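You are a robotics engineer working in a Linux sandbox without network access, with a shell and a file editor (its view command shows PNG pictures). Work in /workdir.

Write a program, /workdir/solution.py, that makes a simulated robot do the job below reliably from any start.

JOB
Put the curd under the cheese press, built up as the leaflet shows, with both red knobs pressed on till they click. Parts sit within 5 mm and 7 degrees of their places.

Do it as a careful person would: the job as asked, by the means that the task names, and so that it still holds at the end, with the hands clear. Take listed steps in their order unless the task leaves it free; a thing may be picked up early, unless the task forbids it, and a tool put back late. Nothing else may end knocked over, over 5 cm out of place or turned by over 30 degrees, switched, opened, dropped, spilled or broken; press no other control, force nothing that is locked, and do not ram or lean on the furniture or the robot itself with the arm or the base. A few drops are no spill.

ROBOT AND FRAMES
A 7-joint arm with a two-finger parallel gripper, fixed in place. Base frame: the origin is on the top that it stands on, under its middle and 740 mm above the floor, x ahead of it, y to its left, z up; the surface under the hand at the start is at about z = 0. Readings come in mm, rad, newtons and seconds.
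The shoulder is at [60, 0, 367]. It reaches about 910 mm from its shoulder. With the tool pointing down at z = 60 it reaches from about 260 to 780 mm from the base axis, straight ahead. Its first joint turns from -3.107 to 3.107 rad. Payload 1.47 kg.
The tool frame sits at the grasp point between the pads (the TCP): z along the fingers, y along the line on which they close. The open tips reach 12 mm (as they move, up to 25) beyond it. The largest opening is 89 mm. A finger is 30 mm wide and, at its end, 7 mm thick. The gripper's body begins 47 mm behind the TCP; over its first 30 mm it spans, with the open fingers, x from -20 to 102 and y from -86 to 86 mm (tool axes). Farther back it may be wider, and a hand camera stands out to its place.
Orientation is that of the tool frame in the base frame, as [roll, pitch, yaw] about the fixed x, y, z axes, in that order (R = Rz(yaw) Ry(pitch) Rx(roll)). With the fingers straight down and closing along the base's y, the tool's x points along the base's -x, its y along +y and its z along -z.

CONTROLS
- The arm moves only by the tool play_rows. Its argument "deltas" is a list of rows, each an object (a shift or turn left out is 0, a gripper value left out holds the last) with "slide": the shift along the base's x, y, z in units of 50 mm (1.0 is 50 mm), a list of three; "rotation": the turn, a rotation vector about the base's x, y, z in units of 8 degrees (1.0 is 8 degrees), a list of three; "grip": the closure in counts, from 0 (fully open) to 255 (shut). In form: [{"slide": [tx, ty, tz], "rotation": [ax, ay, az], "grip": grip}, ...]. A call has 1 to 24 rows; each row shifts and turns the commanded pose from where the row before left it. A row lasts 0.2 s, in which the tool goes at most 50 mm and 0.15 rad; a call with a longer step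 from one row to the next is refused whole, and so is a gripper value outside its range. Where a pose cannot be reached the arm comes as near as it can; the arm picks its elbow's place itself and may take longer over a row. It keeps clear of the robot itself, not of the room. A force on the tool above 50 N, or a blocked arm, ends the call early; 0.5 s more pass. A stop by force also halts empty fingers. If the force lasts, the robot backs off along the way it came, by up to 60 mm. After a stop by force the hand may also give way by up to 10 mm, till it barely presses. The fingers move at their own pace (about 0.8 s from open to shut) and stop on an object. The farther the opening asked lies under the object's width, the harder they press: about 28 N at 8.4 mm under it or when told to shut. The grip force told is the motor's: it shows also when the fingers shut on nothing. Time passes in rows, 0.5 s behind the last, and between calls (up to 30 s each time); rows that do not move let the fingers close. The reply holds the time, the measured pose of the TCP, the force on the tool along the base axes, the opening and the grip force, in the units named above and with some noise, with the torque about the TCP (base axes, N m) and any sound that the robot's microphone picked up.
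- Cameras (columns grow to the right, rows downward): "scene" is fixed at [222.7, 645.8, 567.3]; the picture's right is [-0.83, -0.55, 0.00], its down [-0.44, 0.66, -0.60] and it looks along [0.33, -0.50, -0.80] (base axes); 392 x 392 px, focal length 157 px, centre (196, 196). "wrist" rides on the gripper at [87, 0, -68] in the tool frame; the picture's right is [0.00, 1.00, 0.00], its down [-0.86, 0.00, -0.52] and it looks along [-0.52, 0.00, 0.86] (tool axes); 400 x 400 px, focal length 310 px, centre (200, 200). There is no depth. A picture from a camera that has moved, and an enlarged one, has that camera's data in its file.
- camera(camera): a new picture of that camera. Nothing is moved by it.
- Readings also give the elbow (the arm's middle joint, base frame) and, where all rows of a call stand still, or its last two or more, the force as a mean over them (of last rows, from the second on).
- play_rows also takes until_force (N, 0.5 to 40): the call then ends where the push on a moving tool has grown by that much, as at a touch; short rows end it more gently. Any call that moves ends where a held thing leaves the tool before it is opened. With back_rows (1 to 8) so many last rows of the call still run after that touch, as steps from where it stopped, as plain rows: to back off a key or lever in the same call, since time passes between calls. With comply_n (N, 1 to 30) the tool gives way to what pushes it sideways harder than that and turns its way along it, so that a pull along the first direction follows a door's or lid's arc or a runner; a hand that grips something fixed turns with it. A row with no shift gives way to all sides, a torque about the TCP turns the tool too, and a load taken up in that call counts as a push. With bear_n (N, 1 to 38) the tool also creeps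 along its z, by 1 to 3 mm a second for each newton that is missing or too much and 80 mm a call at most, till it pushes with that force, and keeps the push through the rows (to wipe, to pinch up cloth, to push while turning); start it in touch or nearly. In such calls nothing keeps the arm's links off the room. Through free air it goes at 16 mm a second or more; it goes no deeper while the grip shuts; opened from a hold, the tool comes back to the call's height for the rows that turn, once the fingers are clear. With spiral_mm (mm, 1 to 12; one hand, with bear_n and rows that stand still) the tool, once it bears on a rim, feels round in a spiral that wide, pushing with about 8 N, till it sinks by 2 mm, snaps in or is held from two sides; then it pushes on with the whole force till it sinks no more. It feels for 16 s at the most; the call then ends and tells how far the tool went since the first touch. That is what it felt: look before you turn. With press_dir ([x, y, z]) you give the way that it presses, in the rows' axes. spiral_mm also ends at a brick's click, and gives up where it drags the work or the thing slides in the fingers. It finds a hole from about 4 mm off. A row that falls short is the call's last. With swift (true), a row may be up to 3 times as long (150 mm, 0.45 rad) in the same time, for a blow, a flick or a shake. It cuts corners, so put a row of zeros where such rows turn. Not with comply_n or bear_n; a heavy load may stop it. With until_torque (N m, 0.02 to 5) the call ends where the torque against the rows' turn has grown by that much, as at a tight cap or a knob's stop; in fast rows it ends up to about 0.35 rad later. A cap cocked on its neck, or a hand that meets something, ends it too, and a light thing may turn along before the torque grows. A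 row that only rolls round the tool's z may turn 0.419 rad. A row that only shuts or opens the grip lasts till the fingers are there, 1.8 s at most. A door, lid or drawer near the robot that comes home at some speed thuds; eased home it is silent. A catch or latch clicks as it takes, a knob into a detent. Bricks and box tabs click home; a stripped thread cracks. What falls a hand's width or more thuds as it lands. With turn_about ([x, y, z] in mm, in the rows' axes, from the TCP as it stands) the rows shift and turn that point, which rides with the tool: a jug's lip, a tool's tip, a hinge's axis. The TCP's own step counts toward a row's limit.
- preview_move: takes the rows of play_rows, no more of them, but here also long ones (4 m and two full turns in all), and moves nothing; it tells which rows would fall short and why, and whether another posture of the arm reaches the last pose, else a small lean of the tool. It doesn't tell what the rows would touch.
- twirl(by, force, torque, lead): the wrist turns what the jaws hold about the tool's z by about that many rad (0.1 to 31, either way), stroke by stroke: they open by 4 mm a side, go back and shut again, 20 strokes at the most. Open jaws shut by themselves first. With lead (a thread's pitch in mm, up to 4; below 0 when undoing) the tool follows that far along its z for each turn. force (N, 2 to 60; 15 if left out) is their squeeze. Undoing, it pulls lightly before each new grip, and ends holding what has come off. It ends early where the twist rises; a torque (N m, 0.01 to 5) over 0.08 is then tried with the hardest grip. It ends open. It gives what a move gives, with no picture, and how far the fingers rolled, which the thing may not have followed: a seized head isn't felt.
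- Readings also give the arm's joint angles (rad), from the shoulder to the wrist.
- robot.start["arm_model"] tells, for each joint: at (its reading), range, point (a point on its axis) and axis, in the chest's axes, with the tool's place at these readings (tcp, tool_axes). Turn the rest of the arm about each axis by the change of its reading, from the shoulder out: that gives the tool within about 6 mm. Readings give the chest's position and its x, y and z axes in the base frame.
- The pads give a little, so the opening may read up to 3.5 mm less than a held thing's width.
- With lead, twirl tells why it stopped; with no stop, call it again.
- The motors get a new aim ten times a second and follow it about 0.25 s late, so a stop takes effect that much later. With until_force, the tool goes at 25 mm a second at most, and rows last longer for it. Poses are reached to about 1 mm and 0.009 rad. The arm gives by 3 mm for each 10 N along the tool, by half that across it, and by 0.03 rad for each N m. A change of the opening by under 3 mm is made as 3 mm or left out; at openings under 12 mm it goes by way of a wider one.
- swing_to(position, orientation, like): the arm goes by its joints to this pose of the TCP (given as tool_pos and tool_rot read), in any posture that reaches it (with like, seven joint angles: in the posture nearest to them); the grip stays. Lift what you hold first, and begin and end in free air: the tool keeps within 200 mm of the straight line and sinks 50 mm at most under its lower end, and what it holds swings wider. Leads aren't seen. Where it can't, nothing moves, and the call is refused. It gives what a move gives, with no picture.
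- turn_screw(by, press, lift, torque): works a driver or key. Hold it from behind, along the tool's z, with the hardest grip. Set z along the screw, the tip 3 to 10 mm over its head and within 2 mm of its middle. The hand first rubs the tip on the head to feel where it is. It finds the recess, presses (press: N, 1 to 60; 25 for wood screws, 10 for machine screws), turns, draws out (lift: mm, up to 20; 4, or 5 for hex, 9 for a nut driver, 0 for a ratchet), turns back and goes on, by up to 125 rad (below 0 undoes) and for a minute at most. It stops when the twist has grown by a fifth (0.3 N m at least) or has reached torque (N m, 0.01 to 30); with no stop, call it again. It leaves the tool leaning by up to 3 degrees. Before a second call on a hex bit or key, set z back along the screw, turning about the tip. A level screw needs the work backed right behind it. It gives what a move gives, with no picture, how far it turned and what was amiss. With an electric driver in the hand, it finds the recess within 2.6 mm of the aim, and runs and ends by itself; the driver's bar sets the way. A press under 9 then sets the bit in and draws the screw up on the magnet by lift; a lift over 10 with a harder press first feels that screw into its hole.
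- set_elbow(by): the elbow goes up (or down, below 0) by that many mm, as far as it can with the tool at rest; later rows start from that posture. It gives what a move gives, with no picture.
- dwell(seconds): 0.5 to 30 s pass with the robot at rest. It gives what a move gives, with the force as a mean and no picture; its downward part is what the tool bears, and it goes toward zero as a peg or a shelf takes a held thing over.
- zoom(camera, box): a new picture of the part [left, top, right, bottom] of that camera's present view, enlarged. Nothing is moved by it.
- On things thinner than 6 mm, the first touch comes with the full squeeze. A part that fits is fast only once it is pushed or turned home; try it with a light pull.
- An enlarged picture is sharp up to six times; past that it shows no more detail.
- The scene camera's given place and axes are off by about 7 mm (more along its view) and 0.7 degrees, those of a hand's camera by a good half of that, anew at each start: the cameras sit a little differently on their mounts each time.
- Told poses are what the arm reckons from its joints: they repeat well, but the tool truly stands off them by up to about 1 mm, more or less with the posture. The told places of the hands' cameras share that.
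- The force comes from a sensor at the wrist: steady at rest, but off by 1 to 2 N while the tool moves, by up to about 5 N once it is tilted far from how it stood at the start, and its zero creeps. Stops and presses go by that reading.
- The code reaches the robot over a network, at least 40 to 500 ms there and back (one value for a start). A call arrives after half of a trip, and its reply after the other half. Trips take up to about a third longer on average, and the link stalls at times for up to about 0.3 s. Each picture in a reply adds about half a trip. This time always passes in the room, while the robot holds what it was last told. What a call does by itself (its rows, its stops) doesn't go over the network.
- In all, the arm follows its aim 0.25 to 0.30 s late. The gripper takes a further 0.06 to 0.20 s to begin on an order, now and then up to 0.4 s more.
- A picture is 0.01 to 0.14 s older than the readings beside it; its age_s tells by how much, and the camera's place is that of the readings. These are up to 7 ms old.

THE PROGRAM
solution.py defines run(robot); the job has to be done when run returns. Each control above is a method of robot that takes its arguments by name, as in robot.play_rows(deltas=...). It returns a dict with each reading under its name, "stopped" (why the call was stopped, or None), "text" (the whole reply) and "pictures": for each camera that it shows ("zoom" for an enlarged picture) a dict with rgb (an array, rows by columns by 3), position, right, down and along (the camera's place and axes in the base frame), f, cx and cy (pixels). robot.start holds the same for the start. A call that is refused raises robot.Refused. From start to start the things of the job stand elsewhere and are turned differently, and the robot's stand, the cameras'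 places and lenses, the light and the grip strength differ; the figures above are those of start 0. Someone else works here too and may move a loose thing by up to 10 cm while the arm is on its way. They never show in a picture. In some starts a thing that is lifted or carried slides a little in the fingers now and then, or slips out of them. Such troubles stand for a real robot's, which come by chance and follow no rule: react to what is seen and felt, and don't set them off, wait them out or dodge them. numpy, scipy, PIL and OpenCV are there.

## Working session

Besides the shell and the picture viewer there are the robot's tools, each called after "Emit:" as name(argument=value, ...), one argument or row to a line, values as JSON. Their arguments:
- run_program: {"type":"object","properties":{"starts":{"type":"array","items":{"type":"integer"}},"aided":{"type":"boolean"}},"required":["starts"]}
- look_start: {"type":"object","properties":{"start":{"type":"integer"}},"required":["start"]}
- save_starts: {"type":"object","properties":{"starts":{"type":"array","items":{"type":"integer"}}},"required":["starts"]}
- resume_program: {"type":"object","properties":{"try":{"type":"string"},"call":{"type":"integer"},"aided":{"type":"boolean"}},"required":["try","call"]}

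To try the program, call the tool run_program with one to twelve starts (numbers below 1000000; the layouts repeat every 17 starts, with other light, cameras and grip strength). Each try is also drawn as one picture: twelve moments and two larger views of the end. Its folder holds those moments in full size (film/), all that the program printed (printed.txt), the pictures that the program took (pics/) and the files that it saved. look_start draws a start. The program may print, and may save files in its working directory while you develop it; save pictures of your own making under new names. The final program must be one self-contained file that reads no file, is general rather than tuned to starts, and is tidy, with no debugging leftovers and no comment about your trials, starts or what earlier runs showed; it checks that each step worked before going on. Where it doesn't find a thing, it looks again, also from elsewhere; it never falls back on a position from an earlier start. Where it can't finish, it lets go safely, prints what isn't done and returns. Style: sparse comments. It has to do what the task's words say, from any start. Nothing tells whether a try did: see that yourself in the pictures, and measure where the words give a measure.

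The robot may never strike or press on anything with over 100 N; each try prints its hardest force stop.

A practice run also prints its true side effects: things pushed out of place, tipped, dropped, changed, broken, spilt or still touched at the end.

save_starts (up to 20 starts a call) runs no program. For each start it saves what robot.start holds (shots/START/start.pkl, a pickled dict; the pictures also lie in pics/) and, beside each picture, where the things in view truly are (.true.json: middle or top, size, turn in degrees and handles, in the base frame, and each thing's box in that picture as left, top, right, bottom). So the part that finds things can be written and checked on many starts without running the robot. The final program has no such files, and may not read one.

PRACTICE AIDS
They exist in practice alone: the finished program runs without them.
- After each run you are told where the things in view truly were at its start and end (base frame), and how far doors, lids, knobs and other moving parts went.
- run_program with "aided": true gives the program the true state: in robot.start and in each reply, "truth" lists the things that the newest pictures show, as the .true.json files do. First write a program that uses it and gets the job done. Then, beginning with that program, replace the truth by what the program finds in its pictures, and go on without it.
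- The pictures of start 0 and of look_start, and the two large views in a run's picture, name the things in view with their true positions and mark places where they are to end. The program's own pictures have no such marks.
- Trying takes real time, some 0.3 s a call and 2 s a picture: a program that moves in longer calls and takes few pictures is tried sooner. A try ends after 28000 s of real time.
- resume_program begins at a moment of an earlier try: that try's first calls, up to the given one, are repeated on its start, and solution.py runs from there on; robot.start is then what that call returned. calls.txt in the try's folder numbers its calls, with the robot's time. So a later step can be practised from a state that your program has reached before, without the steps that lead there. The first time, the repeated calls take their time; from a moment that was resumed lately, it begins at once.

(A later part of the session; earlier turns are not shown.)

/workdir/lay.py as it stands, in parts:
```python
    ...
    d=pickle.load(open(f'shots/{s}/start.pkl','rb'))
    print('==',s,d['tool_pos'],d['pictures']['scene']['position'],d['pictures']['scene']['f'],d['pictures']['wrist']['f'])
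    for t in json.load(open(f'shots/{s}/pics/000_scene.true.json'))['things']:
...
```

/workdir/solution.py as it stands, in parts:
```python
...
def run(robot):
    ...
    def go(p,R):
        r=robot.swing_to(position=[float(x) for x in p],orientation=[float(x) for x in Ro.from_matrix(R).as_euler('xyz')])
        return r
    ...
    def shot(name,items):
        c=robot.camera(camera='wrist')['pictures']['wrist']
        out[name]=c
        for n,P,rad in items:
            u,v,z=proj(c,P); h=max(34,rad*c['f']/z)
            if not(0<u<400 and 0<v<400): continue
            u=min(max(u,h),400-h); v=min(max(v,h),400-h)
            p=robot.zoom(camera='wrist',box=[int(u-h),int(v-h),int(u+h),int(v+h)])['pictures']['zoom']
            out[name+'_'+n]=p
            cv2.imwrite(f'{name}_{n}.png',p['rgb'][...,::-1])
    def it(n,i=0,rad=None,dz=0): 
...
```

View /workdir/m.png

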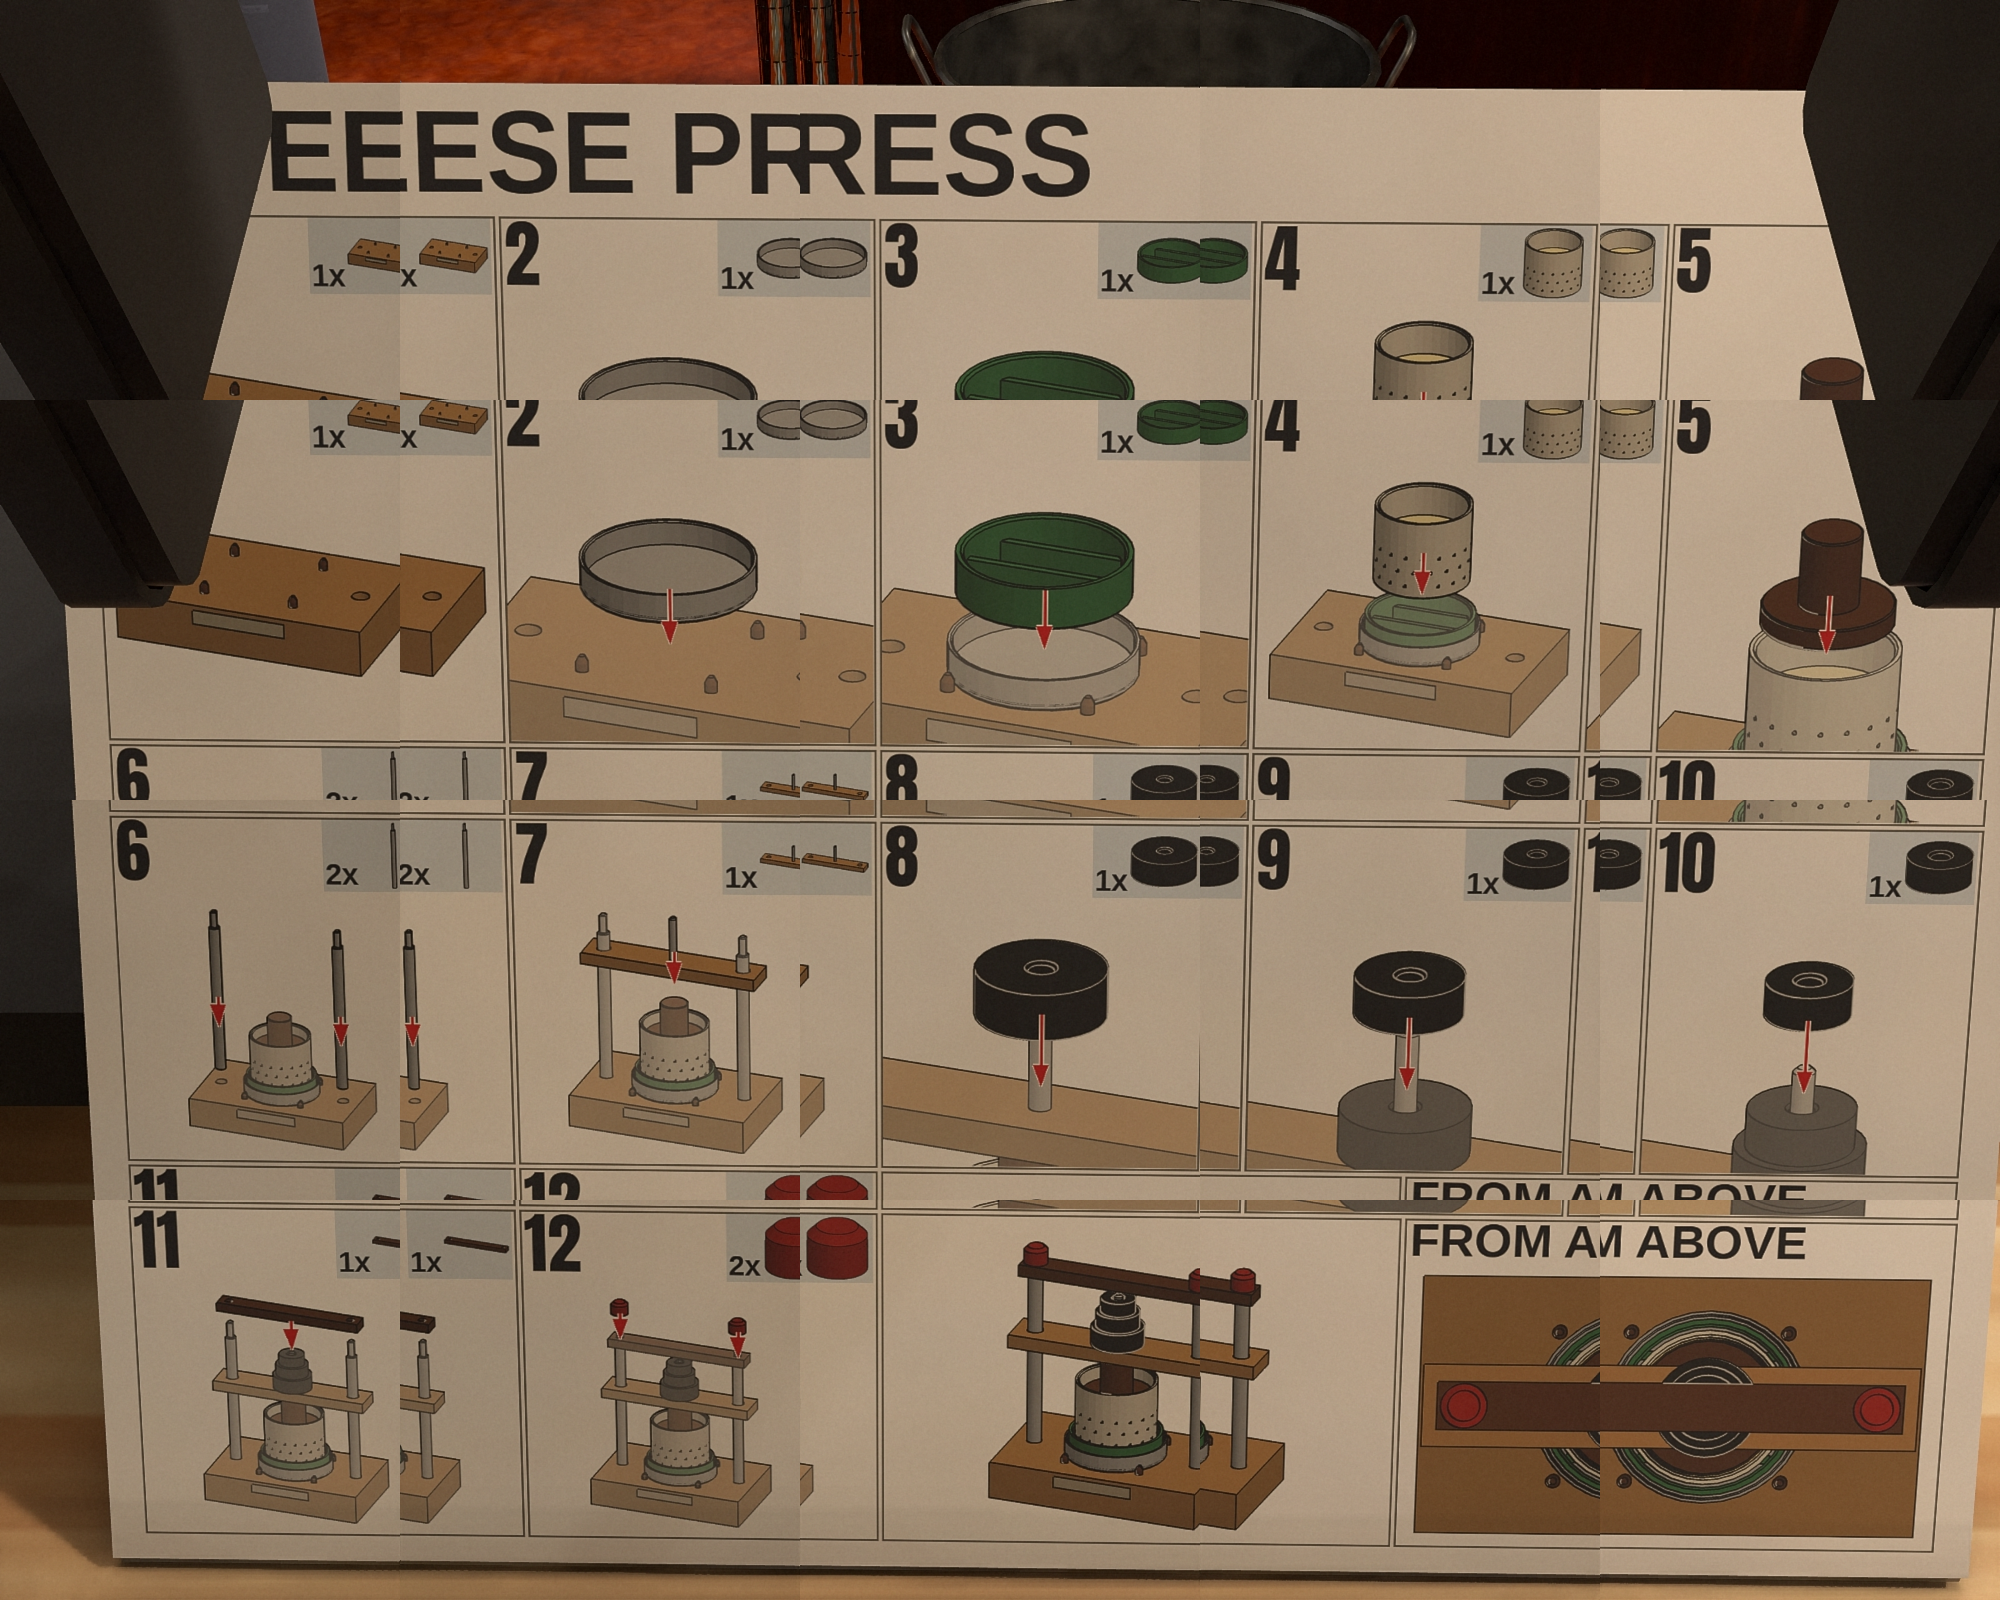

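View /workdir/m2.png

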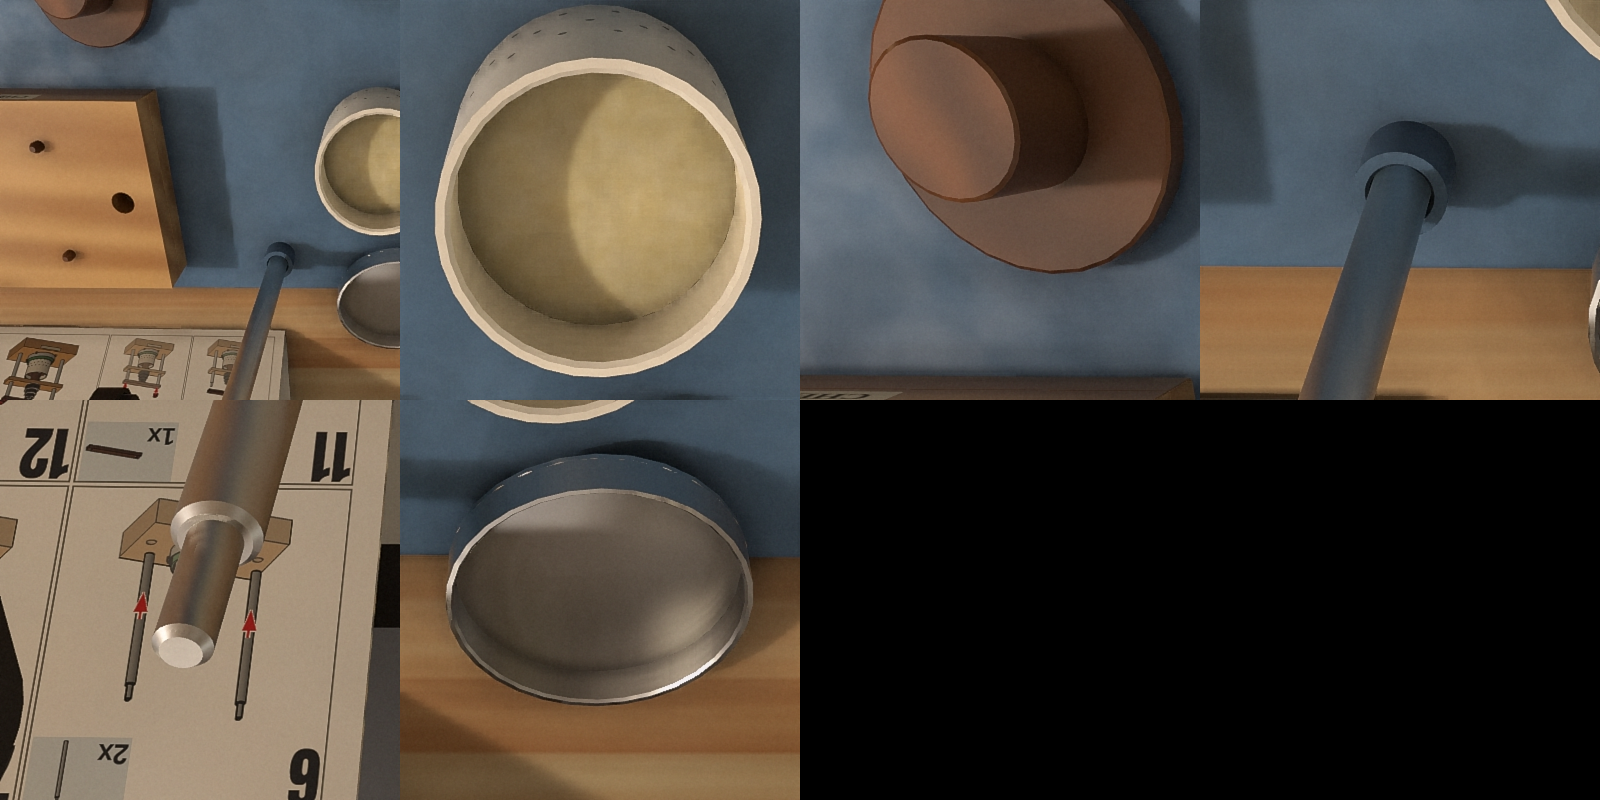

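```bash
cd /workdir; mkdir -p dev; cat > dev/probe_head.py <<'E'
import numpy as np, cv2, pickle
from scipy.spatial.transform import Rotation as Ro
def Rz(a): return Ro.from_rotvec([0,0,a]).as_matrix()
def Ry(a): return Ro.from_rotvec([0,a,0]).as_matrix()
DOWN=np.diag([-1.,1,-1])
def proj(c,P):
    d=np.array(P)-c['position']; z=d@c['along']
    return c['cx']+c['f']*(d@c['right'])/z, c['cy']+c['f']*(d@c['down'])/z, z
class P:
    def __init__(s,robot):
        s.robot=robot; s.r=robot.start; s.out={}; s.T={}
        for t in robot.start.get('truth',[]): s.T.setdefault(t['name'],[]).append(t)
    def pose(s): return np.array(s.r['tool_pos']),Ro.from_euler('xyz',s.r['tool_rot']).as_matrix()
    def go(s,p,R=None,step=40,**kw):
        p0,R0=s.pose()
        if R is None: R=R0
        d=np.array(p)-p0; w=Ro.from_matrix(R@R0.T).as_rotvec()
        n=int(max(1,np.ceil(max(np.linalg.norm(d)/step,np.linalg.norm(w)/0.13))))
        rows=[dict(slide=list(d/n/50),rotation=list(np.degrees(w)/n/8))]*n
        for i in range(0,n,24):
            s.r=s.robot.play_rows(deltas=rows[i:i+24],**kw)
        p1,R1=s.pose()
        print('go',np.round(p,1),'err',np.round(p1-p,1),np.round(Ro.from_matrix(R1@R.T).as_rotvec(),3),s.r['stopped'],s.r['contact_force'],s.r['joint angles'],s.r['elbow'],list(s.r['pictures']))
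        return s.r
    def grip(s,g):
        s.r=s.robot.play_rows(deltas=[dict(grip=g)]); print('grip',g,s.r['width'],s.r['grasp_force'],s.r['clock'])
    def shot(s,name,items,cam='wrist'):
        c=s.robot.camera(camera=cam)['pictures'][cam]; c['r']={k:v for k,v in s.r.items() if k!='pictures'}
        s.out[name]=c; W=c['rgb'].shape[0]
        for n,Pt,rad in items:
            u,v,z=proj(c,Pt); h=min(W/2,max(34,rad*c['f']/z))
            if not(0<u<W and 0<v<W): continue
            u=min(max(u,h),W-h); v=min(max(v,h),W-h)
            p=s.robot.zoom(camera=cam,box=[int(u-h),int(v-h),int(u+h),int(v+h)])['pictures']['zoom']
            p['r']=c['r']
            s.out[name+'_'+n]=p
            cv2.imwrite(f'{name}_{n}.png',p['rgb'][...,::-1])
        pickle.dump(s.out,open('out.pkl','wb'))
    def it(s,n,i=0,rad=None,dz=0):
        t=s.T[n][i]; return (n.replace(' ','_')+str(i),np.array(t['centre'])+[0,0,dz],rad or max(t['size'])*0.65)
E
cat > dev/p1.py <<'E'
def run(robot):
    s=P(robot)
    s.go([400,400,380],DOWN)
    for k,a in enumerate((0,-0.98,-1.77,-2.55)):
        s.go([400,400,380],Rz(a)@DOWN)
        s.shot(f'h{k}',[('hand',[400,400,450],130),('arm',[380,380,600],200)],'scene')
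    s.go([400,400,380],Rz(-0.98)@DOWN)
    s.grip(255)
    s.shot('h5',[('hand',[400,400,450],130)],'scene')
    s.go([400,400,380],DOWN)
    s.go([510,190,330],DOWN)
    s.go([520,180,70],DOWN)
    for g in (255,230,200,170,130,90,50,0):
        s.grip(g)
        s.shot(f'g{g}',[])
        if g>=170:
            s.go([520,180,45],DOWN)
            s.go([520,180,20],DOWN,step=2,until_force=3)
            print(s.r['text'])
            s.go([520,180,70],DOWN)
    s.go([450,250,330],DOWN)
    s.go([378,384,330],DOWN)
    s.go([378,384,120],DOWN)
    for g in (255,200,130,90,50,0):
        s.grip(g)
        s.go([378,384,90],DOWN)
        s.go([378,384,60],DOWN,step=2,until_force=3)
        s.go([378,384,100],DOWN)
    s.go([378,384,330],DOWN)
E
cat dev/probe_head.py dev/p1.py > solution.py
```

```text
(no output)
```

Emit:
run_program(
  starts=[0],
  aided=true,
)

```text
start 0: the program ran to its end; ended at 92 s after 76 calls; force stops 0; side effects: none; picture: runs/005_start0/film.png
truly, at the start (base frame, mm): cheese press base middle [378.0, 384.0, 42.0], turned 90.0 degrees; guide rod middle [312.0, 180.0, 143.0], turned 90.0 degrees; guide rod middle [315.0, 590.0, 143.0], turned 90.0 degrees; whey dish middle [270.0, 74.0, 23.0], turned 80.0 degrees; draining rack middle [574.0, 68.0, 27.0], turned -1.0 degrees; curd hoop middle [409.0, 93.0, 52.0], turned 3.0 degrees; press follower middle [523.0, 292.0, 44.0], turned -105.0 degrees; pressing bar middle [421.0, 719.0, 62.0], turned 180.0 degrees; large iron weight middle [492.0, 628.0, 25.0], turned 90.0 degrees; medium iron weight middle [492.0, 543.0, 23.0], turned 90.0 degrees; small iron weight middle [301.0, 645.0, 22.0], turned 142.0 degrees; top tie bar middle [569.0, 533.0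, 31.0], turned 90.0 degrees; rod end knob middle [328.0, 540.0, 24.0], turned 178.0 degrees; rod end knob middle [515.0, 427.0, 24.0], turned 159.0 degrees; cheese press leaflet middle [132.0, 395.0, 133.0], turned 89.0 degrees; dairy board middle [438.0, 384.0, 17.0], turned 90.0 degrees
truly, at the end (base frame, mm): cheese press base middle [378.0, 384.0, 42.0], turned 90.0 degrees; guide rod middle [312.0, 180.0, 143.0], turned 90.0 degrees; guide rod middle [315.0, 590.0, 143.0], turned 90.0 degrees; whey dish middle [269.0, 74.0, 23.0], turned 80.0 degrees; draining rack middle [574.0, 68.0, 27.0], turned -1.0 degrees; curd hoop middle [409.0, 93.0, 52.0], turned 3.0 degrees; press follower middle [523.0, 292.0, 44.0], turned -105.0 degrees; pressing bar middle [421.0, 719.0, 62.0], turned 180.0 degrees; large iron weight middle [492.0, 628.0, 25.0], turned 90.0 degrees; medium iron weight middle [492.0, 543.0, 23.0], turned 90.0 degrees; small iron weight middle [301.0, 645.0, 22.0], turned 142.0 degrees; top tie bar middle [569.0, 533.0, 31.0], turned 90.0 degrees; rod end knob middle [328.0, 540.0, 24.0], turned 178.0 degrees; rod end knob middle [515.0, 427.0, 24.0], turned 159.0 degrees; dairy board middle [438.0, 384.0, 17.0], turned 90.0 degrees; cheese press leaflet middle [132.0, 395.0, 133.0], turned 89.0 degrees
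22.9] [-0.004  0.    -0.004] stopped in row 6: the force on the tool changed by as much as was asked; the commanded pose now lies on the row's line, as far along as the tool got [0.1, -0.1, 0.3] [0.67, 0.536, 0.201, 2.117, -0.216, 0.51, -2.105] [205.0, 129.0, 593.1] []
go [378 384 100] err [ 0.  -0.1  0.2] [ 0.004  0.004 -0.004] None [0.5, 0.0, -0.6] [0.648, 0.492, 0.223, 2.126, -0.195, 0.541, -2.124] [198.9, 119.8, 600.9] []
grip 90 58.1 0.0 73.9
go [378 384  90] err [-0.9  0.6  0.5] [-0.004 -0.002  0.006] None [0.1, 0.1, -0.1] [0.663, 0.517, 0.213, 2.121, -0.216, 0.525, -2.11] [203.1, 124.9, 596.0] []
go [378 384  60] err [ 0.6  0.8 20.8] [-0.004 -0.     0.006] stopped in row 8: the force on the tool changed by as much as was asked; the commanded pose now lies on the row's line, as far along as the tool got [0.2, 0.1, 0.3] [0.663, 0.545, 0.208, 2.112, -0.227, 0.508, -2.105] [207.1, 128.9, 591.0] []
go [378 384 100] err [-1.  -1.1 -0.2] [ 0.004  0.003 -0.004] None [0.1, 0.6, -0.3] [0.641, 0.49, 0.232, 2.131, -0.202, 0.539, -2.119] [199.9, 119.1, 601.1] []
grip 50 72.2 0.1 79.4
go [378 384  90] err [-0.1 -0.2 -0.5] [-0.004 -0.002 -0.004] None [0.2, 0.1, -0.4] [0.654, 0.52, 0.216, 2.122, -0.222, 0.524, -2.1] [204.1, 125.1, 596.2] []
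go [378 384  60] err [ 0.   1.2 17.5] [-0.002 -0.002 -0.004] stopped in row 9: the force on the tool changed by as much as was asked; the commanded pose now lies on the row's line, as far along as the tool got [0.1, 0.2, 0.7] [0.661, 0.553, 0.209, 2.112, -0.236, 0.499, -2.089] [209.1, 130.0, 589.0] []
go [378 384 100] err [-0.9 -1.4 -0.4] [-0.002 -0.002  0.006] None [0.0, 0.2, -0.3] [0.639, 0.492, 0.236, 2.129, -0.22, 0.543, -2.11] [200.0, 119.1, 601.1] []
grip 0 88.8 0.0 84.8
go [378 384  90] err [ 0.2  0.2 -0.2] [-0.002 -0.002  0.004] None [0.2, 0.3, -0.5] [0.646, 0.52, 0.227, 2.121, -0.232, 0.524, -2.101] [205.1, 124.1, 595.9] []
go [378 384  60] err [ 0.6  0.9 11.3] [-0.002 -0.002 -0.004] stopped in row 12: the force on the tool changed by as much as was asked; the commanded pose now lies on the row's line, as far along as the tool got [0.5, -0.2, 0.3] [0.654, 0.569, 0.213, 2.11, -0.25, 0.485, -2.08] [213.0, 130.9, 585.8] []
go [378 384 100] err [-0.3 -0.5 -0.2] [0.    0.    0.004] None [0.0, 0.2, -0.2] [0.627, 0.496, 0.246, 2.126, -0.227, 0.545, -2.105] [201.0, 118.0, 601.0] []
go [378 384 330] err [-0.1 -0.6  0.4] [0. 0. 0.] None [0.4, -0.1, -0.3] [0.529, 0.098, 0.363, 1.922, -0.038, 1.127, -2.234] [117.9, 55.1, 653.9] []
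```

```bash
cd /workdir/runs/005_start0; cut -c1-260 printed.txt | sed 's/stopped in row.*tool got/STOP/' | head -75; python3 -c "
import cv2,numpy as np,glob
z=[cv2.imread(f) for f in sorted(glob.glob('h*_hand.png'))+sorted(glob.glob('h*_arm.png'))][:8]
z+= [z[0]*0]*(8-len(z))
cv2.imwrite('../../m2.png',np.vstack([np.hstack(z[i*4:i*4+4]) for i in range(2)]))"
```

```text
go [400 400 380] err [ 1.  -0.1  0.1] [-0.002  0.002  0.002] None [-0.1, 0.1, 0.0] [0.813, 0.164, 0.056, 1.688, -0.009, 1.293, -2.272] [126.3, 74.0, 648.1] []
go [400 400 380] err [-0.9  0.2  0.2] [-0.001 -0.     0.002] None [0.1, 0.4, 0.0] [0.817, 0.159, 0.056, 1.696, -0.009, 1.288, -2.269] [125.2, 72.9, 647.9] []
go [400 400 380] err [-0.1 -0.2 -0.4] [-0.003  0.    -0.005] None [-0.1, -0.1, -0.3] [0.852, 0.161, 0.016, 1.693, -0.003, 1.29, -1.29] [124.0, 74.9, 648.0] []
go [400 400 380] err [-0.1  0.1  0.8] [-0.002 -0.001  0.   ] None [-0.1, 0.4, -0.2] [0.881, 0.159, -0.016, 1.691, 0.002, 1.292, -0.506] [123.1, 74.9, 647.9] []
go [400 400 380] err [-0.1  0.3 -0.4] [-0.001 -0.001  0.   ] None [-0.2, 0.4, -0.2] [0.911, 0.161, -0.049, 1.693, 0.007, 1.288, 0.269] [122.9, 76.1, 647.8] []
go [400 400 380] err [ 0.1  0.4 -0.6] [ 0.004 -0.002  0.001] None [0.1, 0.3, -0.5] [0.791, 0.159, 0.082, 1.698, -0.014, 1.283, -1.286] [126.1, 73.0, 648.0] []
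grip 255 0.0 23.0 16.2
go [400 400 380] err [-0.1  0.  -0.2] [-0.002 -0.003  0.002] None [0.1, 0.3, -0.2] [0.824, 0.159, 0.049, 1.696, -0.01, 1.286, -2.271] [125.0, 74.1, 648.1] []
go [510 190 330] err [0.3 1.1 0.3] [-0.002 -0.003  0.001] None [-0.1, 0.4, -0.5] [0.539, 0.061, -0.14, 1.96, 0.007, 1.119, -2.745] [124.0, 30.0, 655.9] []
go [520 180  70] err [-0.5 -0.6  0.2] [-0.004  0.001 -0.002] None [0.1, 0.2, 0.0] [0.487, 0.55, -0.106, 2.136, 0.119, 0.464, -2.852] [237.1, 86.8, 589.8] []
grip 255 0.0 22.9 26.0
go [520 180  45] err [ 0.  -0.2  0.5] [ 0.004  0.005 -0.   ] None [0.4, -0.1, -0.2] [0.436, 0.616, -0.058, 2.119, 0.098, 0.414, -2.841] [253.2, 87.0, 576.1] []
go [520 180  20] err [ 0.2  0.5 18.5] [ 0.004  0.005 -0.002] STOP [-0.5, 0.1, 0.0] [0.389, 0.635, -0.016, 2.112, 0.0
clock: 29.2
tool_pos: [520.2, 180.5, 38.5]
tool_rot: [3.138, -0.005, 3.14]
contact_force: [-0.5, 0.1, 0.0]
moment: [-0.02, -0.05, 0.0]
width: 0.0
grasp_force: 22.8
joint angles: [0.389, 0.635, -0.016, 2.112, 0.038, 0.398, -2.798]
elbow: [260.1, 81.1, 572.0]
joints allow a turn about the tool's z of: [6.283, -1.047]
chest position: [-0.0, 0.0, 367.1]
chest axes: [[1.0, 0.0, 0.0], [0.0, 1.0, 0.0], [0.0, 0.0, 1.0]]
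STOP
go [520 180  70] err [-0.7 -0.4 -0.2] [-0.004  0.    -0.002] None [0.1, -0.1, -0.4] [0.396, 0.546, -0.023, 2.14, 0.019, 0.457, -2.78] [241.9, 75.1, 589.9] []
grip 230 10.0 0.1 31.5
go [520 180  45] err [0.4 0.2 0.3] [-0.002  0.    -0.002] None [-0.2, 0.2, 0.0] [0.389, 0.616, -0.014, 2.119, 0.016, 0.408, -2.777] [256.0, 80.0, 575.9] []
go [520 180  20] err [-0.3  0.3 19.5] [ 0.002 -0.007  0.007] STOP [-0.2, -0.2, 0.2] [0.384, 0.628, -0.009, 2.124, 0.
clock: 34.4
tool_pos: [519.7, 180.3, 39.5]
tool_rot: [3.14, 0.007, -3.135]
contact_force: [-0.2, -0.2, 0.2]
moment: [0.01, 0.0, 0.0]
width: 10.0
grasp_force: 0.0
joint angles: [0.384, 0.628, -0.009, 2.124, 0.012, 0.382, -2.782]
elbow: [258.9, 80.0, 573.3]
joints allow a turn about the tool's z of: [6.283, -1.047]
chest position: [-0.0, 0.0, 367.1]
chest axes: [[1.0, 0.0, 0.0], [0.0, 1.0, 0.0], [0.0, 0.0, 1.0]]
STOP
go [520 180  70] err [ 0.6 -0.9  0.3] [ 0.002  0.007 -0.002] None [0.1, 0.4, -0.7] [0.372, 0.55, -0.002, 2.131, 0.01, 0.466, -2.779] [244.0, 72.0, 590.0] []
grip 200 18.9 0.1 36.7
go [520 180  45] err [0.  1.1 0.5] [-0.002 -0.007 -0.002] None [-0.1, 0.2, 0.1] [0.38, 0.613, -0.003, 2.126, -0.003, 0.396, -2.761] [255.9, 78.0, 576.9] []
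go [520 180  20] err [-0.3 -0.4 19.6] [-0.001 -0.005 -0.002] STOP [-0.4, -0.2, 0.1] [0.375, 0.628, -0.002, 2.124, -0
clock: 39.4
tool_pos: [519.7, 179.6, 39.6]
tool_rot: [-3.141, 0.005, 3.14]
contact_force: [-0.4, -0.2, 0.1]
moment: [-0.01, -0.02, 0.01]
width: 18.9
grasp_force: 0.0
joint angles: [0.375, 0.628, -0.002, 2.124, -0.005, 0.386, -2.763]
elbow: [260.1, 78.0, 573.1]
joints allow a turn about the tool's z of: [6.283, -1.047]
chest position: [-0.0, 0.0, 367.1]
chest axes: [[1.0, 0.0, 0.0], [0.0, 1.0, 0.0], [0.0, 0.0, 1.0]]
STOP
go [520 180  70] err [ 0.3  0.6 -0.4] [ 0.002  0.007 -0.002] None [0.0, 0.4, -0.5] [0.36, 0.55, 0.012, 2.131, -0.005, 0.466, -2.765] [244.9, 69.9, 589.0] []
grip 170 30.0 0.0 41.6
go [520 180  45] err [ 0.4  0.2 -0.3] [-0.002 -0.005 -0.002] None [0.2, 0.5, -0.5] [0.365, 0.614, 0.007, 2.124, -0.019, 0.398, -2.751] [258.0, 76.0, 576.1] []
go [520 180  20] err [ 0.2  0.3 19. ] [-0.001 -0.005 -0.002] STOP [-0.1, 0.1, 0.3] [0.363, 0.63, 0.01, 2.122, -0.023
clock: 44.5
tool_pos: [520.2, 180.3, 39.0]
tool_rot: [-3.141, 0.005, 3.14]
contact_force: [-0.1, 0.1, 0.3]
moment: [-0.02, 0.01, 0.01]
width: 30.0
grasp_force: 0.1
joint angles: [0.363, 0.63, 0.01, 2.122, -0.023, 0.386, -2.749]
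elbow: [260.9, 77.0, 573.1]
joints allow a turn about the tool's z of: [6.283, -1.047]
chest position: [-0.0, 0.0, 367.1]
```

View /workdir/m2.png

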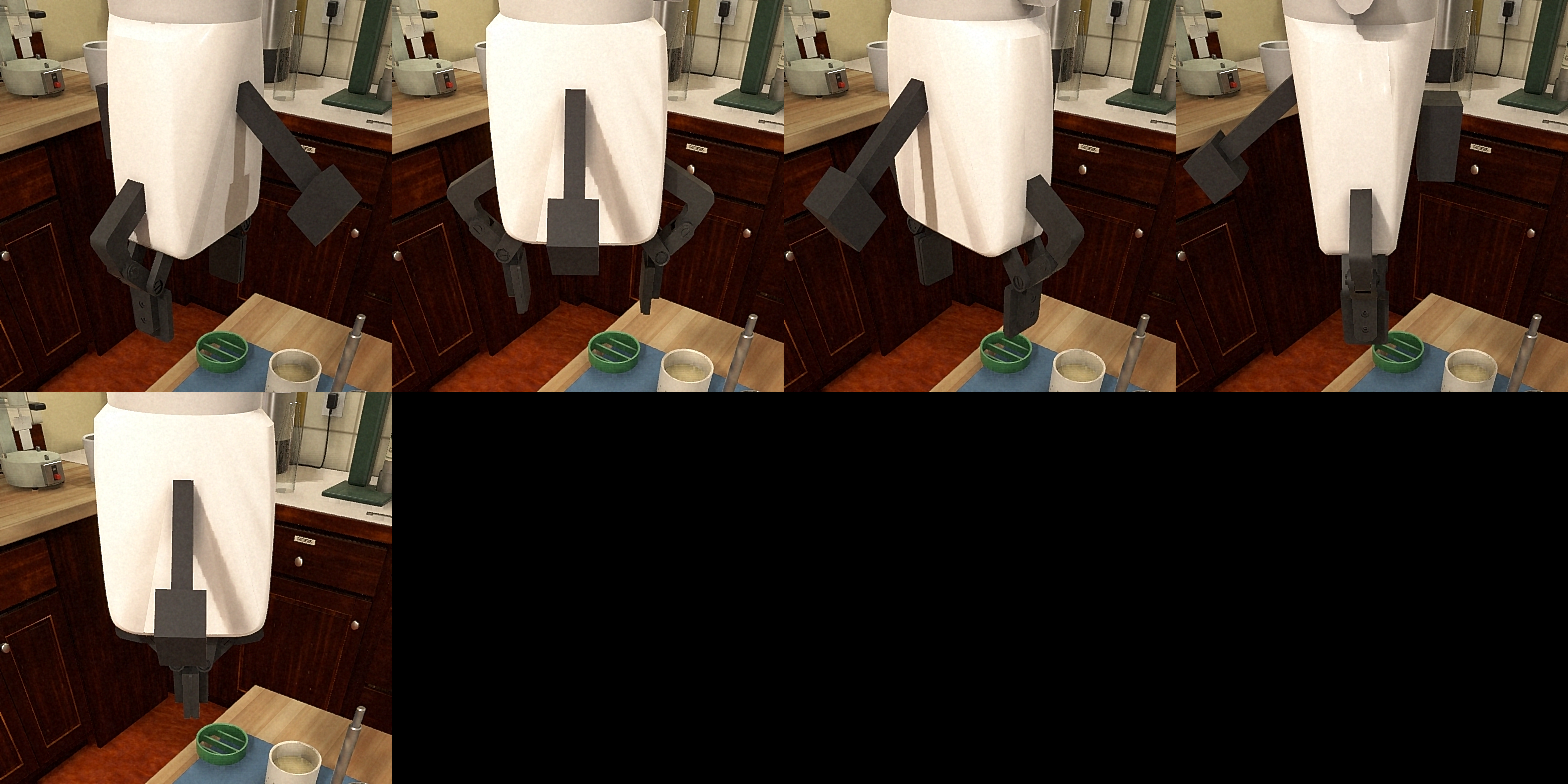

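```bash
cd /workdir; grep -E "^go|^grip" runs/005_start0/printed.txt | sed 's/stopped in row.*tool got/STOP/' | grep -E "STOP|grip" | cut -c1-60; cat > dev/p1.py <<'E'
def run(robot):
    s=P(robot)
    s.go([400,400,380],DOWN)
    def small(n,**row):
        for i in range(n):
            s.r=robot.play_rows(deltas=[row]); print(row,s.r['tool_pos'],s.r['tool_rot'],s.r['joint angles'])
    small(3,slide=[0,0,0])
    small(10,slide=[0.004,0,0])
    small(6,slide=[-0.004,0,0])
    small(8,rotation=[0.01,0,0])
    small(8,rotation=[-0.01,0,0])
    allit=[s.it(n) for n in ('draining rack','pressing bar','large iron weight','medium iron weight','small iron weight','top tie bar','rod end knob')]+[s.it('rod end knob',1)]
    s.go([520,130,330],DOWN)
    s.go([570,70,200],DOWN)
    s.shot('a',[s.it('draining rack')])
    s.go([520,150,120],Rz(-1.2)@Ry(-0.3)@DOWN)
    s.shot('b',[s.it('draining rack')])
    s.go([450,200,140],Rz(0.8)@Ry(-0.4)@DOWN)
    s.shot('c',[s.it('press follower')])
    s.go([450,300,200],Rz(0.8)@DOWN)
    s.go([520,520,170],Rz(0.8)@DOWN)
    s.shot('d',allit[2:]+[('tieend',[569,438,38],25),('tiehold',[569,470,25],30)])
    s.go([450,600,170],Rz(1.57)@Ry(-0.3)@DOWN)
    s.shot('e',allit[1:2]+[('barhole',[516,719,42],35),('peg',[421,719,70],45),('barhold',[480,719,25],45)])
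    s.go([450,450,200],Rz(1.57)@DOWN)
    s.go([378,400,170],Rz(1.57)@DOWN)
    s.shot('f',[('hole',[378,479,59],25),('peg',[422,428,64],20),('base',[378,384,59],130)])
E
cat dev/probe_head.py dev/p1.py > solution.py
```

```text
grip 255 0.0 23.0 16.2
grip 255 0.0 22.9 26.0
go [520 180  20] err [ 0.2  0.5 18.5] [ 0.004  0.005 -0.002]
grip 230 10.0 0.1 31.5
go [520 180  20] err [-0.3  0.3 19.5] [ 0.002 -0.007  0.007]
grip 200 18.9 0.1 36.7
go [520 180  20] err [-0.3 -0.4 19.6] [-0.001 -0.005 -0.002]
grip 170 30.0 0.0 41.6
go [520 180  20] err [ 0.2  0.3 19. ] [-0.001 -0.005 -0.002]
grip 130 44.0 0.0 46.5
grip 90 58.1 0.2 48.1
grip 50 72.2 0.1 49.5
grip 0 88.8 0.1 51.1
grip 255 0.0 22.6 58.9
go [378 384  60] err [ 0.1  1.  23.4] [-0.002 -0.002 -0.004]
grip 200 18.9 0.1 64.0
go [378 384  60] err [ 0.2  0.1 24.6] [ 0.004  0.004 -0.004]
grip 130 44.0 0.0 69.0
go [378 384  60] err [ 0.3  0.  22.9] [-0.004  0.    -0.004]
grip 90 58.1 0.0 73.9
go [378 384  60] err [ 0.6  0.8 20.8] [-0.004 -0.     0.006]
grip 50 72.2 0.1 79.4
go [378 384  60] err [ 0.   1.2 17.5] [-0.002 -0.002 -0.004]
grip 0 88.8 0.0 84.8
go [378 384  60] err [ 0.6  0.9 11.3] [-0.002 -0.002 -0.004]
```

Emit:
run_program(
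  starts=[0],
  aided=true,
)

```text
start 0: the program ran to its end; ended at 60 s after 67 calls; force stops 0; side effects: none; picture: runs/006_start0/film.png
truly, at the start (base frame, mm): cheese press base middle [378.0, 384.0, 42.0], turned 90.0 degrees; guide rod middle [312.0, 180.0, 143.0], turned 90.0 degrees; guide rod middle [315.0, 590.0, 143.0], turned 90.0 degrees; whey dish middle [270.0, 74.0, 23.0], turned 80.0 degrees; draining rack middle [574.0, 68.0, 27.0], turned -1.0 degrees; curd hoop middle [409.0, 93.0, 52.0], turned 3.0 degrees; press follower middle [523.0, 292.0, 44.0], turned -105.0 degrees; pressing bar middle [421.0, 719.0, 62.0], turned 180.0 degrees; large iron weight middle [492.0, 628.0, 25.0], turned 90.0 degrees; medium iron weight middle [492.0, 543.0, 23.0], turned 90.0 degrees; small iron weight middle [301.0, 645.0, 22.0], turned 142.0 degrees; top tie bar middle [569.0, 533.0, 31.0], turned 90.0 degrees; rod end knob middle [328.0, 540.0, 24.0], turned 178.0 degrees; rod end knob middle [515.0, 427.0, 24.0], turned 159.0 degrees; cheese press leaflet middle [132.0, 395.0, 133.0], turned 89.0 degrees; dairy board middle [438.0, 384.0, 17.0], turned 90.0 degrees
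truly, at the end (base frame, mm): cheese press base middle [378.0, 384.0, 42.0], turned 90.0 degrees; guide rod middle [312.0, 180.0, 143.0], turned 90.0 degrees; guide rod middle [315.0, 590.0, 143.0], turned 90.0 degrees; whey dish middle [270.0, 74.0, 23.0], turned 80.0 degrees; curd hoop middle [409.0, 93.0, 52.0], turned 3.0 degrees; press follower middle [523.0, 292.0, 44.0], turned -105.0 degrees; pressing bar middle [421.0, 719.0, 62.0], turned 180.0 degrees; large iron weight middle [492.0, 628.0, 25.0], turned 90.0 degrees; medium iron weight middle [492.0, 543.0, 23.0], turned 90.0 degrees; small iron weight middle [301.0, 645.0, 22.0], turned 142.0 degrees; top tie bar middle [569.0, 533.0, 31.0], turned 90.0 degrees; rod end knob middle [328.0, 540.0, 24.0], turned 178.0 degrees; rod end knob middle [515.0, 427.0, 24.0], turned 159.0 degrees; dairy board middle [438.0, 384.0, 17.0], turned 90.0 degrees; cheese press leaflet middle [132.0, 395.0, 133.0], turned 89.0 degrees
80.5] [3.129, 0.002, -3.14] [0.812, 0.154, 0.056, 1.703, -0.002, 1.274, -2.276]
{'rotation': [-0.01, 0, 0]} [400.9, 400.0, 380.5] [3.129, 0.002, -3.14] [0.812, 0.154, 0.056, 1.703, -0.002, 1.274, -2.276]
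{'rotation': [-0.01, 0, 0]} [400.9, 400.0, 380.5] [3.129, 0.002, -3.14] [0.812, 0.154, 0.056, 1.703, -0.002, 1.274, -2.276]
{'rotation': [-0.01, 0, 0]} [400.9, 400.0, 380.5] [3.129, 0.002, -3.14] [0.812, 0.154, 0.056, 1.703, -0.002, 1.274, -2.276]
{'rotation': [-0.01, 0, 0]} [400.9, 400.0, 380.5] [3.129, 0.002, -3.14] [0.812, 0.154, 0.056, 1.703, -0.002, 1.274, -2.276]
{'rotation': [-0.01, 0, 0]} [400.7, 400.2, 380.3] [3.141, 0.0, -3.14] [0.813, 0.162, 0.056, 1.689, -0.009, 1.29, -2.271]
{'rotation': [-0.01, 0, 0]} [400.8, 400.0, 380.2] [3.141, 0.0, -3.14] [0.813, 0.162, 0.056, 1.691, -0.009, 1.29, -2.271]
{'rotation': [-0.01, 0, 0]} [400.8, 400.1, 380.2] [3.141, 0.0, -3.14] [0.813, 0.162, 0.056, 1.691, -0.009, 1.29, -2.271]
{'rotation': [-0.01, 0, 0]} [400.9, 400.1, 380.2] [3.141, 0.0, -3.14] [0.813, 0.162, 0.056, 1.691, -0.009, 1.29, -2.271]
go [520 130 330] err [ 0.1 -0.7 -0.9] [0.002 0.002 0.002] None [0.0, 0.1, -0.2] [0.466, 0.028, -0.195, 2.002, 0.009, 1.114, -2.876] [118.0, 18.0, 658.1] []
go [570  70 200] err [-0.1  0.2  1. ] [0.002 0.002 0.002] None [-0.2, -0.2, 0.3] [0.344, 0.316, -0.22, 2.03, 0.096, 0.806, -3.074] [195.0, 36.1, 629.9] []
go [520 150 120] err [-0.1 -0.6 -0.2] [-0.005 -0.002 -0.002] None [0.0, -0.1, 0.0] [0.892, 0.466, -0.487, 2.18, -0.171, 0.574, -1.346] [188.0, 118.9, 607.9] []
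go [450 200 140] err [-0.6  1.7  0.6] [-0.002 -0.003 -0.004] None [0.3, 0.2, -0.3] [-0.443, 0.286, 0.703, 2.615, -0.763, -0.045, -2.962] [184.0, -20.9, 637.1] []
go [450 300 200] err [ 0.5 -0.1  0.3] [ 0.004  0.004 -0.004] None [0.4, 0.3, -0.2] [-0.405, 0.543, 1.143, 2.089, -0.63, 0.911, -2.843] [234.9, -22.9, 606.9] []
go [520 520 170] err [ 0.7 -0.8  0.3] [-0.005 -0.005  0.005] None [0.2, -0.4, -0.3] [0.473, 1.138, 0.805, 0.958, -0.754, 1.295, -2.812] [293.0, 162.1, 457.0] []
go [450 600 170] err [ 19.9 -22.4   0.2] [-0.08   0.033 -0.211] None [-0.2, 0.7, -0.3] [0.248, 1.562, 1.639, 1.187, -1.581, 1.419, -3.063] [331.1, 123.1, 372.8] []
go [450 450 200] err [ 18.1 122.2 -29.2] [ 0.208  0.001 -0.207] None [0.4, 0.1, -0.4] [0.234, 1.553, 1.634, 1.208, -1.571, 1.429, -3.061] [333.1, 119.0, 375.0] []
go [378 400 170] err [ 0.1 -0.1 -0.8] [ 0.005 -0.002 -0.006] None [0.3, 0.0, -0.2] [-0.262, 1.513, 1.66, 1.96, -1.487, 1.627, -3.004] [356.1, -25.0, 388.0] []
```

```bash
cd /workdir/runs/006_start0; cut -c1-100 printed.txt | head -30; python3 -c "
import cv2,numpy as np,glob
fs=sorted(glob.glob('[a-f]_*.png'));print(fs)
z=[cv2.imread(f) for f in fs]
z+= [z[0]*0]*(20-len(z))
cv2.imwrite('../../m2.png',np.vstack([np.hstack(z[i*5:i*5+5]) for i in range(4)]))"
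```

```text
go [400 400 380] err [ 0.5 -0.3 -0.4] [-0.002  0.002  0.002] None [-0.1, 0.3, -0.1] [0.813, 0.162, 0
{'slide': [0, 0, 0]} [400.1, 399.6, 379.6] [-3.141, 0.0, -3.14] [0.815, 0.159, 0.056, 1.696, -0.009,
{'slide': [0, 0, 0]} [400.1, 399.6, 379.6] [-3.141, 0.0, -3.14] [0.815, 0.159, 0.056, 1.696, -0.009,
{'slide': [0, 0, 0]} [400.1, 399.6, 379.6] [-3.141, 0.0, -3.14] [0.815, 0.159, 0.056, 1.696, -0.009,
{'slide': [0.004, 0, 0]} [400.1, 399.6, 379.6] [-3.141, 0.0, -3.14] [0.815, 0.159, 0.056, 1.696, -0.
{'slide': [0.004, 0, 0]} [400.1, 399.6, 379.6] [-3.141, 0.0, -3.14] [0.815, 0.159, 0.056, 1.696, -0.
{'slide': [0.004, 0, 0]} [400.9, 400.1, 379.5] [-3.141, 0.0, -3.14] [0.815, 0.162, 0.056, 1.691, -0.
{'slide': [0.004, 0, 0]} [400.9, 400.2, 379.5] [-3.141, 0.0, -3.14] [0.815, 0.162, 0.056, 1.691, -0.
{'slide': [0.004, 0, 0]} [400.9, 400.2, 379.5] [-3.141, 0.0, -3.14] [0.815, 0.162, 0.056, 1.691, -0.
{'slide': [0.004, 0, 0]} [400.9, 400.2, 379.5] [-3.141, 0.0, -3.14] [0.815, 0.162, 0.056, 1.691, -0.
{'slide': [0.004, 0, 0]} [400.9, 400.2, 379.5] [-3.141, 0.0, -3.14] [0.815, 0.162, 0.056, 1.691, -0.
{'slide': [0.004, 0, 0]} [400.9, 400.2, 379.5] [-3.141, 0.0, -3.14] [0.815, 0.162, 0.056, 1.691, -0.
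{'slide': [0.004, 0, 0]} [402.6, 399.9, 379.7] [-3.141, 0.0, 3.142] [0.813, 0.166, 0.054, 1.688, -0.
{'slide': [0.004, 0, 0]} [402.4, 400.0, 379.7] [-3.141, 0.0, -3.14] [0.813, 0.164, 0.054, 1.689, -0.
{'slide': [-0.004, 0, 0]} [402.4, 400.0, 379.7] [-3.141, 0.0, -3.14] [0.813, 0.164, 0.054, 1.688, -0
{'slide': [-0.004, 0, 0]} [402.4, 400.0, 379.7] [-3.141, 0.0, -3.14] [0.813, 0.164, 0.054, 1.689, -0
{'slide': [-0.004, 0, 0]} [402.4, 400.0, 379.7] [-3.141, 0.0, -3.14] [0.813, 0.164, 0.054, 1.689, -0
{'slide': [-0.004, 0, 0]} [400.8, 400.3, 379.5] [-3.141, 0.0, -3.14] [0.813, 0.162, 0.056, 1.691, -0
{'slide': [-0.004, 0, 0]} [400.8, 400.3, 379.5] [-3.141, 0.0, -3.14] [0.813, 0.162, 0.056, 1.691, -0
{'slide': [-0.004, 0, 0]} [400.8, 400.3, 379.5] [-3.141, 0.0, -3.14] [0.813, 0.162, 0.056, 1.691, -0
{'rotation': [0.01, 0, 0]} [400.8, 400.3, 379.5] [-3.141, 0.0, -3.14] [0.813, 0.162, 0.056, 1.691, -
{'rotation': [0.01, 0, 0]} [400.8, 400.3, 379.5] [-3.141, 0.0, -3.14] [0.813, 0.162, 0.056, 1.691, -
{'rotation': [0.01, 0, 0]} [400.8, 400.3, 379.5] [-3.141, 0.0, -3.14] [0.813, 0.162, 0.056, 1.691, -
{'rotation': [0.01, 0, 0]} [400.8, 400.3, 379.5] [-3.141, 0.0, -3.14] [0.813, 0.162, 0.056, 1.691, -
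{'rotation': [0.01, 0, 0]} [401.2, 400.0, 380.6] [3.135, -0.005, 3.141] [0.81, 0.161, 0.056, 1.693, 
{'rotation': [0.01, 0, 0]} [401.0, 400.1, 380.5] [3.135, -0.005, -3.14] [0.81, 0.161, 0.056, 1.693, 
{'rotation': [0.01, 0, 0]} [400.9, 400.1, 380.6] [3.129, 0.002, -3.14] [0.812, 0.154, 0.056, 1.703, 
{'rotation': [0.01, 0, 0]} [400.9, 400.0, 380.5] [3.129, 0.002, -3.14] [0.812, 0.154, 0.056, 1.703, 
{'rotation': [-0.01, 0, 0]} [400.9, 400.0, 380.5] [3.129, 0.002, -3.14] [0.812, 0.154, 0.056, 1.703,
{'rotation': [-0.01, 0, 0]} [400.9, 400.0, 380.5] [3.129, 0.002, -3.14] [0.812, 0.154, 0.056, 1.703,
['a_draining_rack0.png', 'b_draining_rack0.png', 'c_press_follower0.png', 'd_large_iron_weight0.png', 'd_medium_iron_weight0.png', 'd_rod_end_knob1.png', 'd_tieend.png', 'd_tiehold.png', 'd_top_tie_bar0.png', 'e_barhold.png', 'e_barhole.png', 'e_peg.png', 'e_pressing_bar0.png', 'f_base.png', 'f_hole.png', 'f_peg.png']
```

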